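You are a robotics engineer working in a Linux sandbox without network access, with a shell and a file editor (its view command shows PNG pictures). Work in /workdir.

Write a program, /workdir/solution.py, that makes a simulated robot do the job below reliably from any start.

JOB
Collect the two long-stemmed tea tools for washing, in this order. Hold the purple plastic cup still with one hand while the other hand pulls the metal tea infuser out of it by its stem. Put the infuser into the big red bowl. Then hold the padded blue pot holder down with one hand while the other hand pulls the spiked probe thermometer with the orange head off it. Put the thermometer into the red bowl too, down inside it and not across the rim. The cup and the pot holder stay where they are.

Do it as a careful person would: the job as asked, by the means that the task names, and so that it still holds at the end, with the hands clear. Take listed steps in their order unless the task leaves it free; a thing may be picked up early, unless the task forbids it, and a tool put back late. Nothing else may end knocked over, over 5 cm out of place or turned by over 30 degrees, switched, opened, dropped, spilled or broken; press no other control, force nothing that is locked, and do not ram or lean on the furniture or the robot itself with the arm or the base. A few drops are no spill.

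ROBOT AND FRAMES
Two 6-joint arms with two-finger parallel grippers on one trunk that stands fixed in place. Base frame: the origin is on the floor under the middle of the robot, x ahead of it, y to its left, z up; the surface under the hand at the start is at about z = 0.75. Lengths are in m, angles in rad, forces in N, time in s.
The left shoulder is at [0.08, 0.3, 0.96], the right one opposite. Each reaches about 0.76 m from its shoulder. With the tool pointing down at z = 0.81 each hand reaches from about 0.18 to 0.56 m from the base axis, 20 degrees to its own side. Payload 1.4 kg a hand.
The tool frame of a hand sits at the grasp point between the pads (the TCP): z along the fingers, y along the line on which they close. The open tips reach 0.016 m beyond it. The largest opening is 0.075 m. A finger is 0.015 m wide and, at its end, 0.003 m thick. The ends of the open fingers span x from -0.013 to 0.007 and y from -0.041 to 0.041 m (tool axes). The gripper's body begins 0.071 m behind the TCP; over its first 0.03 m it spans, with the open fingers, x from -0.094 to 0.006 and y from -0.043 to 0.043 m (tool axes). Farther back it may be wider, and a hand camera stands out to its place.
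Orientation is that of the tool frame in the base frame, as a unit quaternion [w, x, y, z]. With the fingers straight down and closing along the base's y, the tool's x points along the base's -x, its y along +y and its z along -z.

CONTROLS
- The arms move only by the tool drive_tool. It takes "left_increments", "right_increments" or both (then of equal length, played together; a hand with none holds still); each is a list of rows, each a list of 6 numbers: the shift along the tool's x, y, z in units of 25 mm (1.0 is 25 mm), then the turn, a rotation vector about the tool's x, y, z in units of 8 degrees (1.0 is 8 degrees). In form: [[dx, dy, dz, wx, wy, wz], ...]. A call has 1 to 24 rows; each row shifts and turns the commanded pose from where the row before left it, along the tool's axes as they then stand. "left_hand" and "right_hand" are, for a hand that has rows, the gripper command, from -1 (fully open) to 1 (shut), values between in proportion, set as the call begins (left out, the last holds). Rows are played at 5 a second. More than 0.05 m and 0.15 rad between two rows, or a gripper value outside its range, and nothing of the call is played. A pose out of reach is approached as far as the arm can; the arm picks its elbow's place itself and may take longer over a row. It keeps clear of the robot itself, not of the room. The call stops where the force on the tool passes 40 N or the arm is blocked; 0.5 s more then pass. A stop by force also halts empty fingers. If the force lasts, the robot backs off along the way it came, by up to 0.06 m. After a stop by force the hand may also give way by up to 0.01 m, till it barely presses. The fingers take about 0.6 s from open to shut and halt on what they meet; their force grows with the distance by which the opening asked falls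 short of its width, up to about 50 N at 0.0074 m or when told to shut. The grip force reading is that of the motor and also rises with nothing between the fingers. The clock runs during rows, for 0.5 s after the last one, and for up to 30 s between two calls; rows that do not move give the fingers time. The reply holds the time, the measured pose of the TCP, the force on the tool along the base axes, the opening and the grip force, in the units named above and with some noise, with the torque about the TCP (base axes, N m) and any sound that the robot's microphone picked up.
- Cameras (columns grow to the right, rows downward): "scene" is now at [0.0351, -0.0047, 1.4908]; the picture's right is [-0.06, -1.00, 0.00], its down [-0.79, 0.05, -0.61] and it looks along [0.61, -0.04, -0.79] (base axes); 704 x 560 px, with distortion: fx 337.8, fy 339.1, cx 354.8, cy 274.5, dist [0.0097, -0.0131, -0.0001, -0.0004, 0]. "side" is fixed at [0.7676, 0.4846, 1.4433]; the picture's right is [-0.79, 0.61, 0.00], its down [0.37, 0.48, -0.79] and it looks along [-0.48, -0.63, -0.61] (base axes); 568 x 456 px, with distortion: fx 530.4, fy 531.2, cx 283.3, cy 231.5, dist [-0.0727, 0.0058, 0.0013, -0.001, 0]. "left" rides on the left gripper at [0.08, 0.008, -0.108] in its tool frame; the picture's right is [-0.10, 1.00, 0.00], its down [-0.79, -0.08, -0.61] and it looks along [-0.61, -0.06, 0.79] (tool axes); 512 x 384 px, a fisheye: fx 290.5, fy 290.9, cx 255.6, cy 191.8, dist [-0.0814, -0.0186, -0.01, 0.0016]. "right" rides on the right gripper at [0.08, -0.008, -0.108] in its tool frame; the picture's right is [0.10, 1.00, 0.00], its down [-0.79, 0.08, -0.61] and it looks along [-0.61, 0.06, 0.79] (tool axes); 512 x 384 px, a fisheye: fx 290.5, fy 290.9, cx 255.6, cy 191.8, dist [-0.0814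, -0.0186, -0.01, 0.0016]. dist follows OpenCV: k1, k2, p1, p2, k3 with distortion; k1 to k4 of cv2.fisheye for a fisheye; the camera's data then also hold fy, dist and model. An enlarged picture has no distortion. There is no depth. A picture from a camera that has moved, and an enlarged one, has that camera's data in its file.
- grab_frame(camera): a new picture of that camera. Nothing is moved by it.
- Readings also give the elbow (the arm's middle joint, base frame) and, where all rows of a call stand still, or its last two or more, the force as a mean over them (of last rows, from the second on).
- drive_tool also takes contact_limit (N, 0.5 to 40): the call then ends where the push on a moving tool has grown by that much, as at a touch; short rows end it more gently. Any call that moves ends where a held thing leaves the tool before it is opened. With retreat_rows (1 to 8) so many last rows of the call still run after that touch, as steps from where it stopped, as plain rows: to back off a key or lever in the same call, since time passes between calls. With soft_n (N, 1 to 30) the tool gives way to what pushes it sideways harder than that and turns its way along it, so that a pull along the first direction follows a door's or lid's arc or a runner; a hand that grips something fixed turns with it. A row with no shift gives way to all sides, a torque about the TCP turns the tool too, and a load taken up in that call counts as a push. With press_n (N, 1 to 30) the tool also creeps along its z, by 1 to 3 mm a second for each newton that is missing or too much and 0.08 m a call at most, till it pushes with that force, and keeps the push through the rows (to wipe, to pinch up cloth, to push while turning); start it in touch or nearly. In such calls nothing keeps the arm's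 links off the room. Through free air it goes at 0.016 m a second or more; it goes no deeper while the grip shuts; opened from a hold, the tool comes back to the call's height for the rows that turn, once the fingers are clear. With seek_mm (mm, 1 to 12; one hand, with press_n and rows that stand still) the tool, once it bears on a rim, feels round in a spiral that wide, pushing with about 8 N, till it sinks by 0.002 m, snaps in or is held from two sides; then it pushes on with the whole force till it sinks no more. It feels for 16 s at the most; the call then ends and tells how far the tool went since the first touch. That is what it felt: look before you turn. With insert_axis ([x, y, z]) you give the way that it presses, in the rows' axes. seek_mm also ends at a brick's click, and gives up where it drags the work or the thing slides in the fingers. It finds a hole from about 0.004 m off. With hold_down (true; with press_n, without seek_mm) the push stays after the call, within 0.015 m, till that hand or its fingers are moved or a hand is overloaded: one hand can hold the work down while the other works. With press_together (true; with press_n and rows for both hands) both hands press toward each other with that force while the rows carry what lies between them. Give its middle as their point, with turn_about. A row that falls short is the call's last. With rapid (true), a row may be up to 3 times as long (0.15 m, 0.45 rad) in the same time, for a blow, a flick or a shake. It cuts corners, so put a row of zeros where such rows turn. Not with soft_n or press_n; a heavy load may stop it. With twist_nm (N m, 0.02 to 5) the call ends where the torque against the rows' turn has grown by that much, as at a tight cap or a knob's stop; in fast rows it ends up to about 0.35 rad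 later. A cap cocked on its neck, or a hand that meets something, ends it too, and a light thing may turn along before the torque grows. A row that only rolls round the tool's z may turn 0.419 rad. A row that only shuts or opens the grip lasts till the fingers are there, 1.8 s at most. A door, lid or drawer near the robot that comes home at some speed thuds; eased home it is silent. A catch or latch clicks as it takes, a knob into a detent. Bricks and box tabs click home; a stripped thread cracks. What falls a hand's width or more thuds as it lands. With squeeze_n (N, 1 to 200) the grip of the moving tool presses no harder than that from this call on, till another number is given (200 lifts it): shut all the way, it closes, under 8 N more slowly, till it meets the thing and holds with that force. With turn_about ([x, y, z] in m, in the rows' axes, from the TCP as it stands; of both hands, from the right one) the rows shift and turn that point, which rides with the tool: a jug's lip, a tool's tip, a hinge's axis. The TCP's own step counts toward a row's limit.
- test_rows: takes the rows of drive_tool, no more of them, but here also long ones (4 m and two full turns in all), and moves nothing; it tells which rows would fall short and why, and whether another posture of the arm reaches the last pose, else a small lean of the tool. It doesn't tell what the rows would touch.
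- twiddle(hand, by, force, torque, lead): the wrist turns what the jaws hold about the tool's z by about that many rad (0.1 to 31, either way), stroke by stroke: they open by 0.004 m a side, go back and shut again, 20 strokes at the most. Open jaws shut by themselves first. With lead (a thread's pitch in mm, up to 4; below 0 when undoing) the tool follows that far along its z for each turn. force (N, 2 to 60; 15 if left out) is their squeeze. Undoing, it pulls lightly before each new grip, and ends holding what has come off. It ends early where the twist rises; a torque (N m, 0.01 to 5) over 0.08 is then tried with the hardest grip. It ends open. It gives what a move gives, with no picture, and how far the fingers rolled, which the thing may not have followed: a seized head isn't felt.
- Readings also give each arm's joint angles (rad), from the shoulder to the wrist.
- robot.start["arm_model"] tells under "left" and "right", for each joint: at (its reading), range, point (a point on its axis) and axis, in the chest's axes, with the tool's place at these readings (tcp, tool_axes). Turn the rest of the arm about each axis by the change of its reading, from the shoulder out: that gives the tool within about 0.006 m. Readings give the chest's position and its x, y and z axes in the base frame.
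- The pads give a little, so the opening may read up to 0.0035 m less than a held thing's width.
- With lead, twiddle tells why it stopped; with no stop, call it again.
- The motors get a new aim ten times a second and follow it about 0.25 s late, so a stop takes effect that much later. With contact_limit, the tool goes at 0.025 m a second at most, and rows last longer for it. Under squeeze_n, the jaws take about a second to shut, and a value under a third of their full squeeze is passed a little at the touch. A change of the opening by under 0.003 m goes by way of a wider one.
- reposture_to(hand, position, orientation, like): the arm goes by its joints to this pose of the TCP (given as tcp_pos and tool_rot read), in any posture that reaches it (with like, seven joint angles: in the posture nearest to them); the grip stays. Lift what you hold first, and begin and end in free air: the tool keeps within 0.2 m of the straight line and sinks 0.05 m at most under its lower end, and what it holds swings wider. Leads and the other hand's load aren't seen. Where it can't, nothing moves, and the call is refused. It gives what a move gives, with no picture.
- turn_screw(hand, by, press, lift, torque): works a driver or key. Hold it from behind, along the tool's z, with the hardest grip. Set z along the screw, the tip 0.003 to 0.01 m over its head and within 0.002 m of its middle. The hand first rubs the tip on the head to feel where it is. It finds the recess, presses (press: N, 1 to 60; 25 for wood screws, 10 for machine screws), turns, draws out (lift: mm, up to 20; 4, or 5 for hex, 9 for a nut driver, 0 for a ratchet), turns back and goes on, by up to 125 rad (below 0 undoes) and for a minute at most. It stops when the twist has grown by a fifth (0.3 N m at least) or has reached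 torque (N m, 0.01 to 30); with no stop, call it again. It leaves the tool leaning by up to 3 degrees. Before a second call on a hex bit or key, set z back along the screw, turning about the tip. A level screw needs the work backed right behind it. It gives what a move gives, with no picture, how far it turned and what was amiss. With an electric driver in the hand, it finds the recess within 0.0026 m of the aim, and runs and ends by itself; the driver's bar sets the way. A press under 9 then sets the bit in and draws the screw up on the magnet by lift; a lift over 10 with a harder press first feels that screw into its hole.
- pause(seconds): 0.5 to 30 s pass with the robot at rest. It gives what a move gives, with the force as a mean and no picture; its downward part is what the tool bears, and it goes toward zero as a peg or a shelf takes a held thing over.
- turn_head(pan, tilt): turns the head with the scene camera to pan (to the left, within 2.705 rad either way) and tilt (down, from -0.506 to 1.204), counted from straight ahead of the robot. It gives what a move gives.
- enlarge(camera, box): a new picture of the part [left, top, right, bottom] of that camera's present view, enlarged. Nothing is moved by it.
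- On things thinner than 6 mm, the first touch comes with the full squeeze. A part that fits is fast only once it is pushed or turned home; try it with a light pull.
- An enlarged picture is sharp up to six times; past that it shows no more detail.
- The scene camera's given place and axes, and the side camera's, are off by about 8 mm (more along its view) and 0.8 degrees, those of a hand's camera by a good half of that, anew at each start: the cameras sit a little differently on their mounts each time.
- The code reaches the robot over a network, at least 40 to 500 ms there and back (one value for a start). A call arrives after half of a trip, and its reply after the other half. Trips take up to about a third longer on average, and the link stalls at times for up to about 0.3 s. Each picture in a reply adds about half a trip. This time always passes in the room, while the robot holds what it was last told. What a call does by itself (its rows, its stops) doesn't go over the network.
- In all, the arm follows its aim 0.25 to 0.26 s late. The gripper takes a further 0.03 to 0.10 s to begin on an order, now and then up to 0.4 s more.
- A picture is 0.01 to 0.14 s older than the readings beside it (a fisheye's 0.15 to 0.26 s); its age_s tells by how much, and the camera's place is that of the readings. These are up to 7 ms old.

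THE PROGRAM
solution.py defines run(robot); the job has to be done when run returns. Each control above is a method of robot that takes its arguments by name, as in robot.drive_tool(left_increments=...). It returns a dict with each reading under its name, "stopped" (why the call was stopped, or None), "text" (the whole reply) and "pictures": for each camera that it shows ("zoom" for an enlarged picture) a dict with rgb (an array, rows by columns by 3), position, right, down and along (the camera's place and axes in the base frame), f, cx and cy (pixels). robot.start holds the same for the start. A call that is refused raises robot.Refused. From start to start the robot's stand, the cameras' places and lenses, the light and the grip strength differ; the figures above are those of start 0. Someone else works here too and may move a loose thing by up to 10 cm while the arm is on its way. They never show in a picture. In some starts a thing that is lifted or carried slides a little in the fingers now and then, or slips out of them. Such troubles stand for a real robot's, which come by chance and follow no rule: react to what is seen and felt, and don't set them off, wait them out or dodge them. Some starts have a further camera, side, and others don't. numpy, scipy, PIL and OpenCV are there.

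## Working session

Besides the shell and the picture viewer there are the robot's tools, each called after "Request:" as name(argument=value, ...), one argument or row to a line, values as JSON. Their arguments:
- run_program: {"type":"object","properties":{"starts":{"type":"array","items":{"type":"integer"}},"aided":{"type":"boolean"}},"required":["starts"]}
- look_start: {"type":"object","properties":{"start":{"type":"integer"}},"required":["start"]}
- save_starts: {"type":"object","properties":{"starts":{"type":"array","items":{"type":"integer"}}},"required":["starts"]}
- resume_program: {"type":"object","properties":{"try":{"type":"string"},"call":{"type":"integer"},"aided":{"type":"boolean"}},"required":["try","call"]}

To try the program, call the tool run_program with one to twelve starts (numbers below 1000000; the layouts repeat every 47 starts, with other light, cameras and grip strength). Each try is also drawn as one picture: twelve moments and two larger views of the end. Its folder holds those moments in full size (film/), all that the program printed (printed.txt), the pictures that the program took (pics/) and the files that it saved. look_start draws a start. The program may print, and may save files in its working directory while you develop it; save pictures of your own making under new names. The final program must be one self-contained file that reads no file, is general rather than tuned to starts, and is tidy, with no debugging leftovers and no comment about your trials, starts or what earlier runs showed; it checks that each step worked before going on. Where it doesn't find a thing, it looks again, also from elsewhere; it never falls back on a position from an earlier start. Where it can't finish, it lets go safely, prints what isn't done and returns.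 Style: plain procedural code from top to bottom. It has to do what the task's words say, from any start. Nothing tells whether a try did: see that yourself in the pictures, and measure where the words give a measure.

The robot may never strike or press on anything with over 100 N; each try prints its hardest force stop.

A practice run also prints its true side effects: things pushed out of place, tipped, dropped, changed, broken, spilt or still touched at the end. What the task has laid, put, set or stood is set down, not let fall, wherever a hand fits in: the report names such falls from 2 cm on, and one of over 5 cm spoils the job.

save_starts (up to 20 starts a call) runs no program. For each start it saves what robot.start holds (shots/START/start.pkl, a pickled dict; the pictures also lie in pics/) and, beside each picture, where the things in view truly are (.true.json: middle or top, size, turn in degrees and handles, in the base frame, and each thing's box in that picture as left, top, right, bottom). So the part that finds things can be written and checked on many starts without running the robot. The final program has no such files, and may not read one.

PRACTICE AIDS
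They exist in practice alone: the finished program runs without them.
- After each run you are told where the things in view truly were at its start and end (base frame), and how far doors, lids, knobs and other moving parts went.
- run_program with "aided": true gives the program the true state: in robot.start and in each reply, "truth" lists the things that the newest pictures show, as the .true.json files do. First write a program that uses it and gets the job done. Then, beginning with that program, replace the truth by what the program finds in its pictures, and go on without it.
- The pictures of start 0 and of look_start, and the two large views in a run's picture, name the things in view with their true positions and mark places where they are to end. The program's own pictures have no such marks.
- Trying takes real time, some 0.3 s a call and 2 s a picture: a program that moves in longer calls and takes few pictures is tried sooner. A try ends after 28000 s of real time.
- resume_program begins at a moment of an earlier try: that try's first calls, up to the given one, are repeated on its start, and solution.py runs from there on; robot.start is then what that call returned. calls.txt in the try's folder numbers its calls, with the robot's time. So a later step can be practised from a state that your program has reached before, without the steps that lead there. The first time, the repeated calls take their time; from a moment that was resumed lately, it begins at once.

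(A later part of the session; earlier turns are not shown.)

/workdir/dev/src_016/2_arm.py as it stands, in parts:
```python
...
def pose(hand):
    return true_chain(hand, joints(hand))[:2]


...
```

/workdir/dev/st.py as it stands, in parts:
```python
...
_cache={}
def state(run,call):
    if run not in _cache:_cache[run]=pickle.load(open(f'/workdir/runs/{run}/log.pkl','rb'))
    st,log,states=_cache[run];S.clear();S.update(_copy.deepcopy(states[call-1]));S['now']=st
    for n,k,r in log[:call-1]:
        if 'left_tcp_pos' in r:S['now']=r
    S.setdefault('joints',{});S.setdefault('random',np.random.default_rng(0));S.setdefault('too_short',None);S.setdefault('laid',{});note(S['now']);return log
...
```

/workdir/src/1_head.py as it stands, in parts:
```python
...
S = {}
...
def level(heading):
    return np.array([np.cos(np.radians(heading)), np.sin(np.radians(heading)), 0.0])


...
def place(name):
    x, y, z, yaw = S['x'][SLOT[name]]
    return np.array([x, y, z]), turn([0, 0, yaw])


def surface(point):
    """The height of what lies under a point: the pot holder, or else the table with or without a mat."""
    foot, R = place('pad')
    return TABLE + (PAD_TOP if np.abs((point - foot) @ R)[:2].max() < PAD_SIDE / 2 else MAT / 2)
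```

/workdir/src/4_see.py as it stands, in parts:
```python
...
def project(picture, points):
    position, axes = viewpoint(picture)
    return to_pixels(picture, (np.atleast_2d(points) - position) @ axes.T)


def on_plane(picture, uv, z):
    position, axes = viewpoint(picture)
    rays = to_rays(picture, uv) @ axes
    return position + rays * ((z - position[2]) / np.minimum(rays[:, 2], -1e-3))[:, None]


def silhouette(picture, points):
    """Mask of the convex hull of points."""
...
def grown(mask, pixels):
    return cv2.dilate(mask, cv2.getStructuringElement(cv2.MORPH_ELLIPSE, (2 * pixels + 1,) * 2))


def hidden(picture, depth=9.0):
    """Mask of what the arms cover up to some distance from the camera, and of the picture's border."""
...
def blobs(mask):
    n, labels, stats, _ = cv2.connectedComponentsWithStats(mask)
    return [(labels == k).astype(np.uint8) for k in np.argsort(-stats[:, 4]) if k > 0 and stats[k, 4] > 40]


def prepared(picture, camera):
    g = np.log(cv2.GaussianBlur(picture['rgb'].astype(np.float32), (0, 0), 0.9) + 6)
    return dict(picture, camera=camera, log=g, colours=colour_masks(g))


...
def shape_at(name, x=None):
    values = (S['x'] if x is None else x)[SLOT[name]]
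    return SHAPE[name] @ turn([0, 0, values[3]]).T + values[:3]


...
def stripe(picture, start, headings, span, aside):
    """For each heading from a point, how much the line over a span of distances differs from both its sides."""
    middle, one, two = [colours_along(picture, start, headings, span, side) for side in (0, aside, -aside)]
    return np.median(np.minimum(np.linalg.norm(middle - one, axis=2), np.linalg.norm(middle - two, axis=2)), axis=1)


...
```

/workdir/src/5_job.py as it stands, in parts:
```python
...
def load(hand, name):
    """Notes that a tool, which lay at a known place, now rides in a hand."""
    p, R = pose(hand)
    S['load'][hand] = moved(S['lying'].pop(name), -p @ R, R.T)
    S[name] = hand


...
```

```bash
cd /workdir && for f in st.py cases.py h1.py h2.py i3.py i4.py ends.py pics.py; do echo "=== $f"; cat dev/$f; done; ls runs | tr '\n' ' '
```

```text
=== st.py
"""load the program's state before a call of a logged try"""
import sys;_A=sys.argv;sys.argv=sys.argv[:1]
__name__='x'
exec(open('/workdir/dev/replay.py').read());sys.argv=_A
_cache={}
def state(run,call):
    if run not in _cache:_cache[run]=pickle.load(open(f'/workdir/runs/{run}/log.pkl','rb'))
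    st,log,states=_cache[run];S.clear();S.update(_copy.deepcopy(states[call-1]));S['now']=st
    for n,k,r in log[:call-1]:
        if 'left_tcp_pos' in r:S['now']=r
    S.setdefault('joints',{});S.setdefault('random',np.random.default_rng(0));S.setdefault('too_short',None);S.setdefault('laid',{});note(S['now']);return log
def logged(run,call):
    n,k,r=_cache[run][1][call-1];pic=prepared(r['pictures']['zoom' if n=='enlarge' else k['camera']],k['camera']);return pic
=== cases.py
"""pictures taken while a tool lay somewhere, with the truth"""
exec(open('/workdir/dev/st.py').read())
def cases(runs,hands=False):
    for run in runs:
        log=state(run,8);states=_cache[run][2];last={}
        for c,(n,k,r) in enumerate(log,1):
            for t in r.get('truth') or []:
                if 'centre' in t:last[t['name']]=t
            if n not in('enlarge','grab_frame') or c<7 or c not in states:continue
            if k['camera']!='scene' and not hands:continue
            yield run,c,n,k['camera'],dict(last),states[c-1]
if __name__=='x' and sys.argv[0].endswith('cases.py'):
    ims=[];seen=set()
    for run,c,n,cam,T,st in cases(sys.argv[1:],True):
        for name,tn in(('infuser','tea infuser'),('thermometer','probe thermometer')):
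            t=T.get(tn)
            if not t or st[name]!='unknown' or not 0.74<t['centre'][2]<0.782 or st['load']:continue
            key=(run,name,cam,round(t['centre'][0],1),round(t['centre'][1],1))
            state(run,c+1);pic=logged(run,c);uv=project(pic,np.array(t['centre']))[0].astype(int)
            if key in seen or not(0<uv[0]<pic['rgb'].shape[1] and 0<uv[1]<pic['rgb'].shape[0]) or hidden(pic)[uv[1],uv[0]]:continue
            seen.add(key);r=85;o=cv2.copyMakeBorder(pic['rgb'],r,r,r,r,0)[uv[1]:uv[1]+2*r,uv[0]:uv[0]+2*r];o=cv2.resize(o,(340,340),interpolation=cv2.INTER_CUBIC)
            cv2.putText(o,'%s:%d %s'%(run,c,cam),(3,14),0,0.5,(255,255,0),1);ims.append(o)
    ims+=[ims[0]*0]*(-len(ims)%5)
    Image.fromarray(np.vstack([np.hstack(ims[i:i+5]) for i in range(0,len(ims),5)])).save('/workdir/dev/m.png')
=== h1.py
exec(open('/workdir/dev/st.py').read())
import os
rows=[]
for d in sorted(glob.glob('/workdir/runs/01[4-7]_*')):
    run=os.path.basename(d)
    st,log,states=pickle.load(open(d+'/log.pkl','rb'));_cache.clear();_cache[run]=(st,log,states)
    done=0
    for c,(n,k,r) in enumerate(log,1):
        if c+1 not in states or c<7 or n not in('enlarge','grab_frame'):continue
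        if states[c].get('thermometer')!='out' or (n=='enlarge' and done>=1):continue
        done+=n=='enlarge'
        state(run,c+1);S.setdefault('laid',{});pic=logged(run,c);g=pic['log']
        taken=hidden(pic)|silhouette(pic,shape_at('bowl'))
        for blob in blobs(pic['colours']['red']):
            P=on_plane(pic,cv2.convexHull(cv2.findNonZero(blob))[:,0],0.77)[:,:2].astype(np.float32)
            centre,sides,angle=cv2.minAreaRect(P);A=cv2.contourArea(P)
            if not(0.0003<A<0.008 and 0.15<centre[0]<1 and abs(centre[1])<0.7) or (grown(blob,3)&taken).sum()>0.1*blob.sum():continue
            H=[angle+90*(sides[0]<sides[1])+back+off for back in(0,180) for off in range(-8,9)]
            sc=stripe(pic,np.r_[centre,0.77],H,(0.045,0.13),0.006).max()
            m=blob>0;true=np.linalg.norm(np.array(centre)-place('head')[0][:2])<0.03
            rows.append((true,k['camera']=='scene',A*1e4,max(sides),min(sides),np.median((g[...,0]-g[...,1])[m]),np.median((g[...,2]-g[...,1])[m]),sc,run,c,np.round(centre,2)))
for t in(1,0):
  for s in(1,0):
    R=np.array([r[2:8] for r in rows if r[0]==t and r[1]==s],float)
    print('true',t,'scene',s,len(R));
    if len(R):print(np.percentile(R,[0,5,50,95,100],axis=0))
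for r in sorted([r for r in rows if not r[0]],key=lambda r:-r[7])[:8]:print(r)
for r in sorted([r for r in rows if r[0]],key=lambda r:r[7])[:8]:print(r)
=== h2.py
exec(open('/workdir/dev/st.py').read())
run='018_start7';log=state(run,8);ims=[]
for c,(n,k,r) in enumerate(log[:42],1):
    if n not in('enlarge','grab_frame') or c<7:continue
    state(run,c+1);pic=logged(run,c);g=pic['log'];taken=hidden(pic)|silhouette(pic,shape_at('bowl'))
    print(c,n,k['camera'],S['found'])
    ims.append(cv2.resize(np.hstack([pic['rgb'],np.dstack([pic['colours']['red']*255,taken*120,pic['colours']['blue']*255])]),(1408,563)))
    for blob in blobs(pic['colours']['red']):
        P=on_plane(pic,cv2.convexHull(cv2.findNonZero(blob))[:,0],0.77)[:,:2].astype(np.float32)
        centre,sides,angle=cv2.minAreaRect(P);A=cv2.contourArea(P)
        H=[angle+90*(sides[0]<sides[1])+back+off for back in(0,180) for off in range(-8,9)]
        sc=stripe(pic,np.r_[centre,0.77],H,(0.045,0.13),0.006).max();m=blob>0
        if A<0.01 and centre[0]<1:print('   ',np.round(centre,3),round(A*1e4,1),np.round(sides,3),np.median((g[...,0]-g[...,1])[m]),np.median((g[...,2]-g[...,1])[m]),sc,(grown(blob,3)&taken).sum()/blob.sum())
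Image.fromarray(np.vstack(ims[:2])).save('/workdir/dev/m.png')
=== i3.py
exec(open('/workdir/dev/cases.py').read())
import os
H=np.arange(0,360,2)
def feats(pic,knob,dots):
    f=infuser_signs(pic,knob,H)
    pic2=dict(pic,log=np.dstack([dots]*3))
    d=np.median(colours_along(pic2,knob+0.012*UP,H,(0.098,0.118))[...,0],axis=1)
    black=colours_along(pic, knob, [0], (0, 0)).max(2).mean()
    bk=colours_along(pic, knob + 0.012 * UP, H, (0.092, 0.124)).max(2)
    return np.vstack([f,d,np.full(len(H),np.median(pic['log'].max(2))-black),np.percentile(bk,75,axis=1)-black])
rows=[]
runs=['018_start38','018_start7','018_start8','016_start31','016_start34','016_start33','016_start32']+[os.path.basename(d) for d in sorted(glob.glob('/workdir/runs/015_*'))]
done={}
for run,c,n,cam,T,st in cases(runs,True):
    t=T.get('tea infuser')
    if not t or st.get('load') or st['infuser'] in('left','right'):continue
    state(run,c+1);S.setdefault('laid',{})
    if cam!='scene' and abs(pose(cam)[0][2]-1.0)>0.03:continue
    key=(run,cam,n,round(t['centre'][0],2),round(t['centre'][1],2));done[key]=done.get(key,0)+1
    if done[key]>2:continue
    pic=logged(run,c);scale=pic['f']/np.linalg.norm(viewpoint(pic)[0]-place('pad')[0])
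    dots=np.sqrt(np.maximum(0,cv2.cornerMinEigenVal(pic['log'].max(2),int(0.024*scale)|1,3)))*scale*0.02
    for uv in dark_spots(pic)[:60]:
        knob = on_plane(pic, uv, surface(on_plane(pic, uv, TABLE + 0.012)[0]) + 0.01)[0]
        if 0.25 < knob[0] < 0.85 and abs(knob[1]) < 0.55:
            F=feats(pic,knob,dots);c0=np.array(t['centre']);d=c0-knob
            true=abs(np.linalg.norm(d[:2])-0.063)<0.014 and t['tilt']>80 and 0.76<c0[2]<0.782 and abs(np.sin(np.radians(heading_of(d)-t['yaw']-90)))<0.25
            k=F[[1,2,3]].min(0).argmax() if not true else np.where(np.cos(np.radians(H-heading_of(d)))>0.97,F[2],-1).argmax()
            rows.append((true,run,c,cam,knob[:2].round(3),H[k],F[:,k],F))
pickle.dump(rows,open('/workdir/dev/i3.pkl','wb'))
print('ring stem-black s1 s2 grey dots dark basket-black')
for r in rows:
    if r[0]:print(r[1:6],r[6].round(2))
print(len(rows))
=== i4.py
import pickle,numpy as np
rows=pickle.load(open('/workdir/dev/i3.pkl','rb'))
np.set_printoptions(suppress=True,linewidth=200)
typ=np.array([0.5,0.75,0.36,0.33,0.5,0.85,0.7,0.95])
inb=lambda r:np.hypot(r[4][0]-0.53,r[4][1]+0.08)<0.145 or np.hypot(r[4][0]-0.535,r[4][1]+0.296)<0.01
for use in([0,1,2,3,4,5,6,7],[0,1,2,4,5,6],[0,1,2,4,5],[0,1,2,5,6]):
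    sc=[((r[7][use]/typ[use,None]).min(0),r) for r in rows]
    neg=sorted([(s.max(),s.argmax(),r) for s,r in sc if not(r[0] and r[6][0]>0.43) and not inb(r)],key=lambda x:-x[0])
    print(use);seen=set();n=0
    for s,k,r in neg:
        key=(r[1],round(r[4][0],1),round(r[4][1],1))
        if key in seen:continue
        seen.add(key);n+=1
        if n<=9:print('   %.2f'%s,r[0],r[1:5],2*k,r[7][:,k].round(2))
=== ends.py
"""last table picture of tries, cut round the bowl"""
import pickle,sys,numpy as np,cv2
from PIL import Image
ims=[]
for run in sys.argv[1:]:
    st,log=pickle.load(open(f'/workdir/runs/{run}/log.pkl','rb'))[:2]
    p=[r['pictures']['zoom'] for n,k,r in log if n=='enlarge'][-1];im=p['rgb'];g=np.log(im.astype(float)+6);m=((g[...,0]-g[...,1])>0.65).astype(np.uint8)
    n,l,s,c=cv2.connectedComponentsWithStats(m);k=1+s[1:,4].argmax();x,y,w,h=s[k,:4];r=int(max(w,h)*0.62);cx,cy=x+w//2,y+h//2
    o=cv2.resize(cv2.copyMakeBorder(im,r,r,r,r,0)[cy:cy+2*r,cx:cx+2*r],(380,380),interpolation=cv2.INTER_CUBIC);o=(255*(o/255.)**0.7).astype(np.uint8)
    cv2.putText(o,run,(3,14),0,0.5,(255,255,0),1);ims.append(o)
ims+=[ims[0]*0]*(-len(ims)%4)
Image.fromarray(np.vstack([np.hstack(ims[i:i+4]) for i in range(0,len(ims),4)])).save('/workdir/dev/m.png')
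=== pics.py
import pickle,sys,numpy as np,cv2
from PIL import Image
ims=[]
for a in sys.argv[2:]:
    run,calls=a.split(':');st,log=pickle.load(open(f'/workdir/runs/{run}/log.pkl','rb'))[:2]
    for c in calls.split(','):
        p=list(log[int(c)-1][2]['pictures'].values())[-1];im=(255*(p['rgb']/255.)**0.65).astype(np.uint8)
        k=min(512/im.shape[1],384/im.shape[0]);im=cv2.resize(im,None,fx=k,fy=k,interpolation=cv2.INTER_AREA);o=np.zeros((384,512,3),np.uint8);o[:im.shape[0],:im.shape[1]]=im
        cv2.putText(o,run+':'+c,(3,14),0,0.5,(255,255,0),1);ims.append(o)
c=int(sys.argv[1]);ims+=[ims[0]*0]*(-len(ims)%c)
Image.fromarray(np.vstack([np.hstack(ims[i:i+c]) for i in range(0,len(ims),c)])).save('/workdir/dev/m.png')
002_start0 003_start0 004_start1 004_start5 005_start1 005_start3 006_start10 006_start6 006_start9 007_start0 007_start1 008_start0 008_start1 008_start2 009_start2 010_start2 011_start0 011_start1 011_start2 012_start2 013_start2 013_start3 013_start4 014_start21 014_start22 014_start3 014_start4 015_start23 015_start24 015_start25 015_start26 015_start27 015_start28 015_start29 015_start30 016_start31 016_start32 016_start33 016_start34 017_start35 017_start36 017_start37 017_start38 017_start39 017_start40 017_start41 017_start42 018_start38 018_start7 018_start8 
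```

```bash
cd /workdir && python3 dev/ends.py 018_start8 017_start35 017_start36 017_start37 017_start39 017_start40 017_start41 017_start42; cat dev/replay.py | head -60; ls shots | head -30
```

```text
"""feeds a logged try to the estimator; overlays for chosen calls"""
import pickle,sys,glob,numpy as np,cv2
from PIL import Image
np.set_printoptions(suppress=True,linewidth=200,precision=3)
src=''.join(open(f).read() for f in sorted(glob.glob('/workdir/src/[0-9]_*.py')))+open('/workdir/src/debug.py').read()+'FAULT=None\n'
exec(compile(src,'solution.py','exec'),globals())
def overlay(pic,k=2,arms=True):
    im=cv2.resize((255*(pic['rgb']/255.)**0.6).astype(np.uint8),None,fx=k,fy=k,interpolation=cv2.INTER_CUBIC)
    pos,ax=viewpoint(pic)
    def dots(P,c):
        Q=(P-pos)@ax.T;Q=Q[Q[:,2]>0.4*np.linalg.norm(Q,axis=1)]
        for u,v in (to_pixels(pic,Q)+0.5)*k-0.5:cv2.circle(im,(int(round(u)),int(round(v))),1,c,-1)
    for n in things():dots(shape_at(n),(0,255,0))
    for s in S['lying'].values():dots(s[:,:3],(255,255,255))
    if arms:
      for h in OTHER:
        g=parts(h,joints(h),S['now'][h+'_gripper_width'])
        for x,c in zip(g[:3]+[g[4]]+g[8:],[(255,255,0),(255,128,0),(0,255,255),(255,0,255),(255,255,255)]):
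            if h!=pic['camera'] or arms>1:dots(x[:,:3],c)
    for n,r in outlines(pic,things()).items():
        for u,v in (to_pixels(pic,r)+0.5)*k-0.5:cv2.circle(im,(int(round(u)),int(round(v))),2,(255,0,0) if n=='cup' else (0,0,255),-1)
    return im
def replay(run,upto=999,each=None):
    st,log=pickle.load(open(f'/workdir/runs/{run}/log.pkl','rb'))[:2]
    class R0: start=st
    d=globals()['face'];globals()['face']=lambda *a,**k:0
    begin(R0);globals()['face']=d;S['infuser']='cup'
    for i,(n,k,r) in enumerate(log[:upto],1):
        S['n']=i
        if 'left_tcp_pos' in r:note(r)
        if n=='turn_head':reset('scene',0,SCENE_SPREAD)
        if n=='drive_tool' and 'squeeze_n' in k and k.get('right_hand')==1 and S['infuser']=='cup' and r['right_gripper_width']>0.002:load('right','infuser')
        elif n=='drive_tool' and 'squeeze_n' in k and k.get('left_hand')==1 and 0.02<r['left_gripper_width']<0.035 and S['thermometer']=='out':load('left','thermometer')
        elif n=='drive_tool':
            for h in OTHER:
                if h in S['load'] and k.get(h+'_hand',1)<1:
                    nm='infuser' if S['infuser']==h else 'thermometer';S['lying'][nm]=moved(S['load'].pop(h),*pose(h));S[nm]='bowl'
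        if n in('grab_frame','enlarge'):
            pic=prepared(r['pictures']['zoom' if n=='enlarge' else k['camera']],k['camera'])
            if k['camera']=='scene':
                if n=='grab_frame':S['overview']=pic;continue
                globals()['table_picture']=lambda r:pic;survey(None)
            else:absorb(pic,[x for x in things() if x!='pad'])
            if each:each(i,pic)
if __name__=='__main__':
    want=[int(a) for a in sys.argv[2:]];ims=[]
    replay(sys.argv[1],max(want),lambda i,pic:i in want and ims.append(overlay(pic)))
    H=max(i.shape[0] for i in ims);W=max(i.shape[1] for i in ims);c=2 if len(ims)>1 else 1
    M=np.zeros((H*((len(ims)+c-1)//c),W*c,3),np.uint8)
    for j,im in enumerate(ims):M[j//c*H:j//c*H+im.shape[0],j%c*W:j%c*W+im.shape[1]]=im
    Image.fromarray(M).save('/workdir/dev/m.png')
0
1
10
11
12
13
14
15
16
17
18
19
2
3
4
5
6
7
8
9
```

View /workdir/dev/m.png

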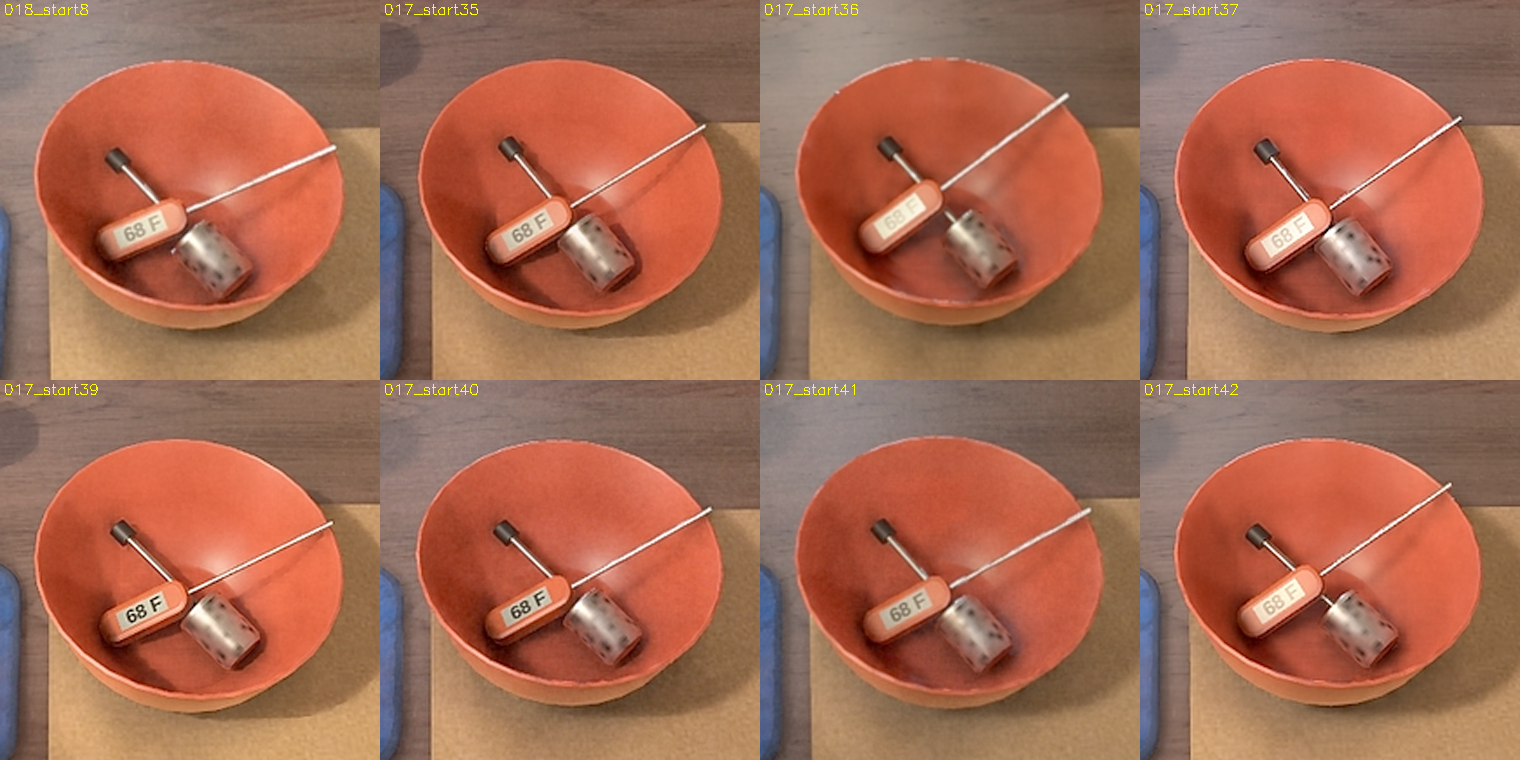

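```bash
cd /workdir && cat > dev/collect.py <<'EOF'
"""caches scene and look-round pictures of all tries with the state, for quick checks of the finders"""
exec(open('/workdir/dev/st.py').read())
import os
out=[]
for d in sorted(glob.glob('/workdir/runs/01[3-9]_*')+glob.glob('/workdir/runs/0[2-9]*')):
    run=os.path.basename(d)
    if not os.path.exists(d+'/log.pkl'):continue
    _cache.clear();_cache[run]=L=pickle.load(open(d+'/log.pkl','rb'));st,log,states=L;last={};done={}
    for c,(n,k,r) in enumerate(log,1):
        for t in r.get('truth') or []:
            if 'centre' in t:last[t['name']]=t
        if n not in('enlarge','grab_frame') or c+1 not in states or c<4 or states[c].get('load'):continue
        state(run,c+1);cam=k['camera']
        if cam!='scene' and abs(pose(cam)[0][2]-1.0)>0.03:continue
        if len(S['found'])<3:continue
        key=(cam,n,str([np.round(last[x]['centre'],2) for x in('tea infuser','probe thermometer') if x in last]),S['infuser'],S['thermometer'])
        if key in done:continue
        done[key]=1
        p=r['pictures']['zoom' if n=='enlarge' else cam]
        s=dict(S);s['now']={a:b for a,b in S['now'].items() if a!='pictures'}
        out.append((run,c,cam,n,dict(p),_copy.deepcopy(s),dict(last)))
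pickle.dump(out,open('/workdir/dev/pics.pkl','wb'));print(len(out))
EOF
python3 dev/collect.py; ls -la dev/pics.pkl; python3 - <<'EOF'
import pickle
o=pickle.load(open('/workdir/dev/pics.pkl','rb'))
print(o[0][6].get('probe thermometer'),o[0][6].get('tea infuser'))
from collections import Counter
print(Counter((x[2],x[3],x[5]['infuser'],x[5]['thermometer']) for x in o))
EOF
```

```text
Traceback (most recent call last):
  File "/workdir/dev/collect.py", line 14, in <module>
    if cam!='scene' and abs(pose(cam)[0][2]-1.0)>0.03:continue
                            ~~~~^^^^^
  File "solution.py", line 209, in pose
    return true_chain(hand, joints(hand))[:2]
           ~~~~~~~~~~^^^^^^^^^^^^^^^^^^^^
  File "solution.py", line 204, in true_chain
    shift = base_shift(hand, error) + error[9:12]
            ~~~~~~~~~~^^^^^^^^^^^^^
  File "solution.py", line 198, in base_shift
    return error[6:9] - S['levers'][hand] @ error[:6]
                        ~^^^^^^^^^^
KeyError: 'levers'
ls: cannot access 'dev/pics.pkl': No such file or directory
Traceback (most recent call last):
  File "<stdin>", line 2, in <module>
FileNotFoundError: [Errno 2] No such file or directory: '/workdir/dev/pics.pkl'
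```

```bash
cd /workdir && sed -i 's/01\[3-9\]_/01[4-9]_/' dev/collect.py && python3 dev/collect.py; ls -la dev/pics.pkl; python3 - <<'EOF'
import pickle
o=pickle.load(open('/workdir/dev/pics.pkl','rb'))
print(o[0][6].get('probe thermometer'),o[0][6].get('tea infuser'))
from collections import Counter
print(Counter((x[2],x[3],x[5]['infuser'],x[5]['thermometer']) for x in o))
EOF
```

```text
175
-rw-r--r-- 1 agent agent 175389583 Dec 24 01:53 dev/pics.pkl
{'name': 'probe thermometer', 'centre': [0.48, 0.156, 0.77], 'size': [0.192, 0.028, 0.016], 'yaw': -90.0, 'tilt': 0, 'foot_top_z': [0.762, 0.779]} {'name': 'tea infuser', 'centre': [0.66, 0.15, 0.824], 'size': [0.04, 0.039, 0.14], 'yaw': -90.0, 'tilt': 0, 'foot_top_z': [0.754, 0.894]}
Counter({('scene', 'enlarge', 'bowl', 'out'): 29, ('scene', 'enlarge', 'cup', 'out'): 27, ('left', 'grab_frame', 'cup', 'out'): 27, ('right', 'grab_frame', 'cup', 'out'): 25, ('scene', 'enlarge', 'out', 'out'): 20, ('scene', 'enlarge', 'unknown', 'out'): 16, ('scene', 'enlarge', 'bowl', 'bowl'): 10, ('scene', 'enlarge', 'bowl', 'unknown'): 6, ('left', 'grab_frame', 'unknown', 'out'): 4, ('right', 'grab_frame', 'unknown', 'out'): 4, ('left', 'grab_frame', 'bowl', 'out'): 2, ('scene', 'grab_frame', 'cup', 'out'): 1, ('scene', 'grab_frame', 'bowl', 'out'): 1, ('scene', 'grab_frame', 'unknown', 'out'): 1, ('left', 'grab_frame', 'bowl', 'unknown'): 1, ('right', 'grab_frame', 'bowl', 'out'): 1})
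```

```bash
cd /workdir && cat > dev/pk.py <<'EOF'
exec(open('/workdir/dev/st.py').read())
PICS=pickle.load(open('/workdir/dev/pics.pkl','rb'))
def each(test=lambda *a:True):
    for run,c,cam,n,p,s,T in PICS:
        if not test(run,cam,n,s):continue
        S.clear();S.update(_copy.deepcopy(s));yield run,c,cam,n,prepared(p,cam),T
def sheet(ims,cols,path='/workdir/dev/m.png'):
    ims=ims+[ims[0]*0]*(-len(ims)%cols)
    Image.fromarray(np.vstack([np.hstack(ims[i:i+cols]) for i in range(0,len(ims),cols)])).save(path)
EOF
cat > dev/h3.py <<'EOF'
exec(open('/workdir/dev/pk.py').read())
ims=[];seen=set()
for run,c,cam,n,pic,T in each(lambda run,cam,n,s:n=='enlarge'):
    t=T.get('probe thermometer')
    if t:
        if t['centre'][2]>0.79:continue
        P=np.array(t['centre'])-0.058*level(t['yaw'])
    elif S['thermometer']=='out':P=place('head')[0]
    else:continue
    key=(run,round(P[0],2),round(P[1],2))
    if key in seen:continue
    seen.add(key)
    uv=project(pic,P)[0].astype(int);r=50
    g=pic['log'];a,b=g[...,0]-g[...,1],g[...,2]-g[...,1]
    m=np.dstack([(a>0.65),(a>0.5),(a>0.4)]).astype(np.uint8)*255
    crop=lambda im:cv2.resize(cv2.copyMakeBorder(im,r,r,r,r,0)[uv[1]:uv[1]+2*r,uv[0]:uv[0]+2*r],(130,130))
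    o=np.hstack([crop(pic['rgb']),crop(m)]);cv2.putText(o,'%s:%d'%(run,c),(3,12),0,0.4,(255,255,0),1);ims.append(o)
sheet(ims,6)
EOF
python3 dev/h3.py
```

```text
(no output)
```

View /workdir/dev/m.png

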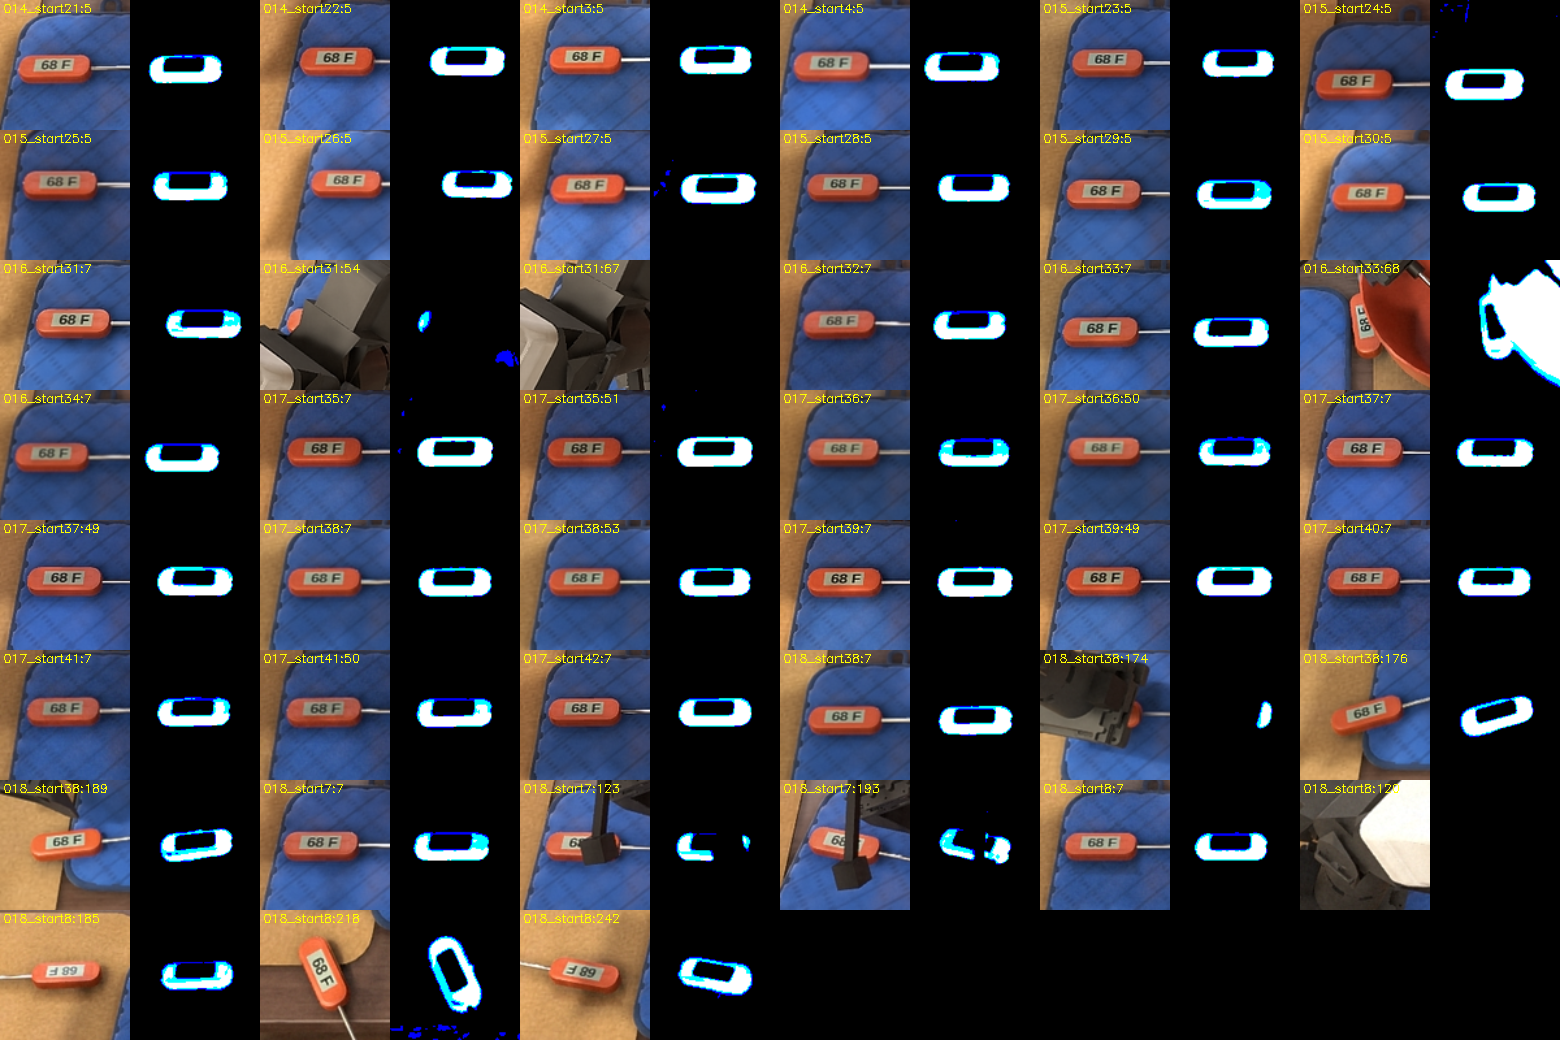

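```bash
cd /workdir && cat > dev/h4.py <<'EOF'
exec(open('/workdir/dev/pk.py').read())
rows=[]
for run,c,cam,n,pic,T in each():
    t=T.get('probe thermometer');yaw=None
    if t:
        if t['centre'][2]>0.79:P0=np.zeros(3)
        else:P0=np.array(t['centre'])-0.058*level(t['yaw']);yaw=t['yaw']
    elif S['thermometer']=='out':P0=place('head')[0];yaw=-90
    else:P0=np.zeros(3)
    g=pic['log'];a,b=g[...,0]-g[...,1],g[...,2]-g[...,1]
    m=cv2.morphologyEx(((a>0.5)&(b<-0.05)).astype(np.uint8),cv2.MORPH_OPEN,np.ones((3,3),np.uint8))
    taken=hidden(pic)|silhouette(pic,shape_at('bowl'));got=False
    for blob in blobs(m):
        P=on_plane(pic,cv2.convexHull(cv2.findNonZero(blob))[:,0],0.77)[:,:2].astype(np.float32)
        centre,sides,angle=cv2.minAreaRect(P);A=cv2.contourArea(P)
        if not(0.0007<A<0.0045 and 0.15<centre[0]<1 and abs(centre[1])<0.7) or (grown(blob,3)&taken).sum()>0.1*blob.sum():continue
        foot=np.r_[centre,0.77];foot[2]=surface(foot)+0.008
        axis=angle+90*(sides[0]<sides[1])
        H=[axis+back+off for back in(0,180) for off in range(-12,13,2)]
        sc=np.max([stripe(pic,foot+s*level(axis+90),H,(0.045,0.13),0.006) for s in np.linspace(-0.008,0.008,9)],0)
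        true=np.linalg.norm(np.array(centre)-P0[:2])<0.035;k=sc.argmax()
        other=sc.reshape(2,-1).max(1).min()
        err=(H[k]-yaw+180)%360-180 if true else 0
        rows.append((true,cam=='scene',A*1e4,max(sides),min(sides),np.median(a[blob>0]),np.percentile(a[blob>0],90),np.median(b[blob>0]),sc.max(),other,err,run,c,np.round(centre,2)));got|=true
    if not got and P0.any():
        uv=project(pic,P0)[0].astype(int)
        if 0<uv[0]<m.shape[1] and 0<uv[1]<m.shape[0] and not grown(taken,12)[uv[1],uv[0]]:print('missed',run,c,cam,n)
print('area long short a a90 b probe other err')
for t in(1,0):
  for s in(1,0):
    R=np.array([r[2:11] for r in rows if r[0]==t and r[1]==s],float)
    print('true',t,'scene',s,len(R));
    if len(R):print(np.percentile(R,[0,5,50,95,100],axis=0))
f=lambda r:print(r[11:],np.array(r[:11],float))
for r in sorted([r for r in rows if not r[0]],key=lambda r:-r[8])[:12]:f(r)
print()
for r in sorted([r for r in rows if r[0]],key=lambda r:r[8]-r[9])[:10]:f(r)
EOF
python3 dev/h4.py
```

```text
missed 014_start3 8 right grab_frame
missed 018_start38 54 right grab_frame
missed 018_start7 15 scene grab_frame
missed 018_start8 48 left grab_frame
area long short a a90 b probe other err
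true 1 scene 1 86
[[15.92   0.07   0.026  0.663  0.817 -0.476  0.395  0.021 -2.069]
 [18.407  0.072  0.027  0.677  0.847 -0.46   0.68   0.032 -1.907]
 [19.982  0.073  0.03   0.745  0.919 -0.308  1.473  0.044  0.263]
 [23.045  0.077  0.034  0.871  0.98  -0.242  1.742  0.191  2.372]
 [23.325  0.082  0.035  0.907  1.007 -0.216  1.807  0.229  2.573]]
true 1 scene 0 28
[[  8.161   0.036   0.027   0.687   0.824  -0.577   0.217   0.019 -33.99 ]
 [ 20.001   0.076   0.027   0.703   0.868  -0.563   0.476   0.021  -8.421]
 [ 21.192   0.084   0.028   0.777   0.921  -0.385   1.185   0.048  -0.619]
 [ 26.298   0.086   0.038   0.852   1.005  -0.346   1.449   0.413   2.951]
 [ 28.292   0.095   0.042   0.858   1.02   -0.342   1.46    0.531   3.259]]
true 0 scene 1 68
[[ 7.359  0.048  0.01   0.517  0.536 -0.867  0.032  0.024  0.   ]
 [ 7.74   0.065  0.012  0.525  0.553 -0.801  0.049  0.029  0.   ]
 [13.471  0.094  0.021  0.548  0.597 -0.616  0.148  0.081  0.   ]
 [27.319  0.121  0.035  0.594  0.666 -0.431  0.461  0.398  0.   ]
 [33.662  0.134  0.044  0.599  0.682 -0.394  0.568  0.472  0.   ]]
true 0 scene 0 24
[[ 7.215  0.033  0.014  0.531  0.565 -0.926  0.033  0.005  0.   ]
 [ 7.725  0.034  0.015  0.539  0.608 -0.854  0.038  0.009  0.   ]
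 [10.536  0.045  0.029  0.601  0.68  -0.245  0.174  0.026  0.   ]
 [17.488  0.097  0.04   0.616  0.738 -0.096  0.366  0.052  0.   ]
 [22.834  0.106  0.046  0.62   0.767 -0.075  0.5    0.066  0.   ]]
('017_start36', 85, array([ 0.27, -0.05])) [ 0.     1.    12.177  0.105  0.015  0.537  0.562 -0.61   0.568  0.472  0.   ]
('014_start21', 34, array([0.25, 0.54])) [ 0.     1.    33.662  0.134  0.035  0.538  0.57  -0.501  0.55   0.246  0.   ]
('014_start22', 11, array([0.72, 0.46])) [ 0.     0.    10.971  0.092  0.014  0.575  0.616 -0.798  0.5    0.036  0.   ]
('017_start36', 7, array([ 0.27, -0.05])) [ 0.     1.    12.696  0.098  0.016  0.539  0.568 -0.615  0.477  0.38   0.   ]
('017_start40', 50, array([ 0.27, -0.05])) [ 0.     1.    15.088  0.114  0.015  0.541  0.586 -0.489  0.464  0.413  0.   ]
('017_start40', 7, array([ 0.27, -0.05])) [ 0.     1.    16.321  0.11   0.018  0.549  0.597 -0.489  0.454  0.385  0.   ]
('017_start42', 94, array([ 0.27, -0.05])) [ 0.     1.    12.198  0.106  0.014  0.549  0.585 -0.534  0.44   0.418  0.   ]
('017_start35', 51, array([0.67, 0.31])) [ 0.     1.     8.523  0.064  0.021  0.529  0.621 -0.736  0.434  0.061  0.   ]
('015_start25', 51, array([0.68, 0.28])) [ 0.     1.     9.314  0.091  0.014  0.548  0.575 -0.737  0.428  0.04   0.   ]
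('017_start42', 7, array([ 0.26, -0.05])) [ 0.     1.    13.604  0.102  0.017  0.547  0.583 -0.549  0.428  0.392  0.   ]
('016_start32', 7, array([0.73, 0.33])) [ 0.     1.     7.359  0.067  0.017  0.532  0.594 -0.686  0.426  0.024  0.   ]
('017_start36', 50, array([ 0.27, -0.05])) [ 0.     1.    13.337  0.109  0.016  0.534  0.56  -0.618  0.417  0.357  0.   ]

('018_start8', 248, array([0.45, 0.27])) [ 1.     0.    23.257  0.095  0.033  0.687  1.002 -0.577  0.217  0.138  2.396]
('016_start33', 72, array([0.46, 0.01])) [ 1.     0.    28.292  0.077  0.041  0.858  1.006 -0.561  0.642  0.531 -1.517]
('014_start4', 8, array([0.43, 0.17])) [ 1.     0.    20.588  0.084  0.027  0.748  0.865 -0.387  0.509  0.153 -8.313]
('016_start33', 134, array([0.46, 0.01])) [ 1.     0.    27.935  0.076  0.042  0.853  0.996 -0.563  0.887  0.516 -0.761]
('014_start21', 34, array([0.48, 0.23])) [ 1.     1.    16.631  0.071  0.026  0.745  0.834 -0.292  0.395  0.021 -1.983]
('018_start8', 185, array([0.53, 0.28])) [ 1.     1.    23.318  0.077  0.034  0.668  0.92  -0.376  0.498  0.118 -0.989]
('018_start8', 186, array([0.53, 0.28])) [ 1.     1.    23.215  0.076  0.034  0.663  0.911 -0.355  0.518  0.097 -0.985]
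('017_start40', 11, array([0.48, 0.17])) [ 1.     0.    21.222  0.083  0.028  0.803  0.917 -0.343  0.458  0.03  -8.479]
('018_start8', 242, array([0.45, 0.28])) [ 1.     1.    23.318  0.078  0.034  0.739  0.875 -0.436  0.547  0.065 -1.785]
('018_start8', 250, array([0.45, 0.28])) [ 1.     1.    23.325  0.078  0.034  0.736  0.881 -0.441  0.584  0.076 -1.168]
```

```bash
cd /workdir && sed -e "s/m=cv2.morphologyEx(((a>0.5)&(b<-0.05)).astype(np.uint8),cv2.MORPH_OPEN,np.ones((3,3),np.uint8))/m=pic['colours']['red']/" -e "s/range(-12,13,2)/range(-16,17,2)/" -e "s/np.linspace(-0.008,0.008,9)/np.linspace(-0.01,0.01,11)/" -e "s/0.0007<A/0.0004<A/" dev/h4.py > dev/h5.py && python3 dev/h5.py
```

```text
missed 014_start3 8 right grab_frame
missed 018_start7 15 scene grab_frame
missed 018_start8 48 left grab_frame
area long short a a90 b probe other err
true 1 scene 1 86
[[   6.916    0.062    0.013    0.721    0.831   -0.642    0.241    0.024 -160.66 ]
 [  11.486    0.067    0.023    0.737    0.851   -0.496    0.618    0.035   -2.049]
 [  19.117    0.073    0.029    0.772    0.924   -0.329    1.478    0.053    0.24 ]
 [  21.126    0.074    0.031    0.869    0.987   -0.249    1.726    0.19     2.427]
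 [  21.292    0.08     0.032    0.908    1.014   -0.225    1.829    0.231    3.243]]
true 1 scene 0 29
[[  5.027   0.025   0.023   0.767   0.865  -0.69    0.079   0.022 -25.331]
 [  5.732   0.027   0.024   0.78    0.887  -0.596   0.099   0.031 -16.296]
 [ 11.167   0.061   0.028   0.827   0.955  -0.391   0.541   0.071  -0.095]
 [ 23.448   0.084   0.035   0.886   1.031  -0.341   1.355   0.416 107.742]
 [ 25.347   0.085   0.038   0.901   1.061  -0.331   1.47    0.559 109.058]]
true 0 scene 1 20
[[ 4.082  0.03   0.017  0.677  0.696 -0.025  0.126  0.032  0.   ]
 [ 4.101  0.03   0.018  0.681  0.698 -0.024  0.15   0.033  0.   ]
 [ 4.852  0.032  0.02   0.689  0.706 -0.021  0.227  0.04   0.   ]
 [ 7.515  0.037  0.026  0.75   0.795 -0.013  0.429  0.051  0.   ]
 [ 7.534  0.037  0.026  0.751  0.799 -0.013  0.484  0.055  0.   ]]
true 0 scene 0 1
[[ 5.427  0.03   0.021  0.73   0.794 -0.165  0.132  0.03   0.   ]
 [ 5.427  0.03   0.021  0.73   0.794 -0.165  0.132  0.03   0.   ]
 [ 5.427  0.03   0.021  0.73   0.794 -0.165  0.132  0.03   0.   ]
 [ 5.427  0.03   0.021  0.73   0.794 -0.165  0.132  0.03   0.   ]
 [ 5.427  0.03   0.021  0.73   0.794 -0.165  0.132  0.03   0.   ]]
('018_start38', 81, array([0.78, 0.57])) [ 0.     1.     7.366  0.036  0.026  0.747  0.792 -0.022  0.484  0.039  0.   ]
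('018_start38', 57, array([0.78, 0.57])) [ 0.     1.     7.319  0.036  0.025  0.75   0.794 -0.023  0.426  0.032  0.   ]
('018_start38', 109, array([0.78, 0.57])) [ 0.     1.     7.413  0.036  0.026  0.75   0.799 -0.022  0.4    0.036  0.   ]
('018_start38', 108, array([0.78, 0.57])) [ 0.     1.     7.352  0.036  0.026  0.751  0.795 -0.022  0.35   0.039  0.   ]
('018_start8', 218, array([0.79, 0.57])) [ 0.     1.     4.195  0.031  0.017  0.683  0.7   -0.016  0.25   0.05   0.   ]
('018_start38', 80, array([0.78, 0.57])) [ 0.     1.     6.955  0.036  0.025  0.747  0.792 -0.024  0.245  0.043  0.   ]
('018_start8', 105, array([0.79, 0.57])) [ 0.     1.     4.102  0.031  0.018  0.682  0.698 -0.013  0.238  0.05   0.   ]
('017_start38', 53, array([0.78, 0.58])) [ 0.     1.     7.2    0.036  0.025  0.748  0.79  -0.021  0.233  0.038  0.   ]
('018_start8', 77, array([0.78, 0.57])) [ 0.     1.     4.375  0.03   0.019  0.677  0.696 -0.017  0.232  0.04   0.   ]
('018_start8', 276, array([0.79, 0.57])) [ 0.     1.     4.42   0.031  0.019  0.686  0.702 -0.014  0.229  0.051  0.   ]
('018_start8', 78, array([0.78, 0.57])) [ 0.     1.     4.303  0.03   0.019  0.685  0.701 -0.013  0.225  0.044  0.   ]
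('018_start8', 106, array([0.78, 0.57])) [ 0.     1.     4.438  0.03   0.019  0.683  0.7   -0.017  0.223  0.049  0.   ]

('018_start38', 11, array([0.48, 0.14])) [  1.      0.      6.46    0.028   0.027   0.827   0.928  -0.424   0.079   0.067 105.459]
('017_start38', 11, array([0.48, 0.14])) [ 1.     0.     7.892  0.031  0.031  0.846  0.951 -0.426  0.09   0.071 59.1  ]
('014_start22', 8, array([0.44, 0.19])) [  1.      0.      7.744   0.031   0.03    0.856   0.957  -0.348   0.141   0.105 -11.35 ]
('018_start8', 51, array([0.48, 0.14])) [  1.      0.      6.314   0.031   0.025   0.801   1.042  -0.374   0.111   0.059 -19.593]
('015_start26', 8, array([0.49, 0.19])) [  1.      0.      6.881   0.028   0.028   0.82    0.946  -0.385   0.138   0.071 107.321]
('017_start39', 11, array([0.43, 0.14])) [  1.      0.      6.641   0.029   0.028   0.869   0.965  -0.441   0.15    0.057 109.058]
('015_start30', 8, array([0.48, 0.19])) [  1.      0.      6.519   0.028   0.027   0.844   0.968  -0.423   0.185   0.071 108.023]
('016_start33', 72, array([0.46, 0.01])) [ 1.     0.    25.347  0.074  0.038  0.898  1.014 -0.599  0.675  0.553  0.786]
('018_start8', 185, array([0.52, 0.27])) [   1.       1.      12.927    0.068    0.029    0.804    0.937   -0.642    0.241    0.111 -160.66 ]
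('018_start38', 54, array([0.48, 0.14])) [  1.      0.      5.027   0.027   0.023   0.804   0.893  -0.443   0.222   0.079 -25.331]
```

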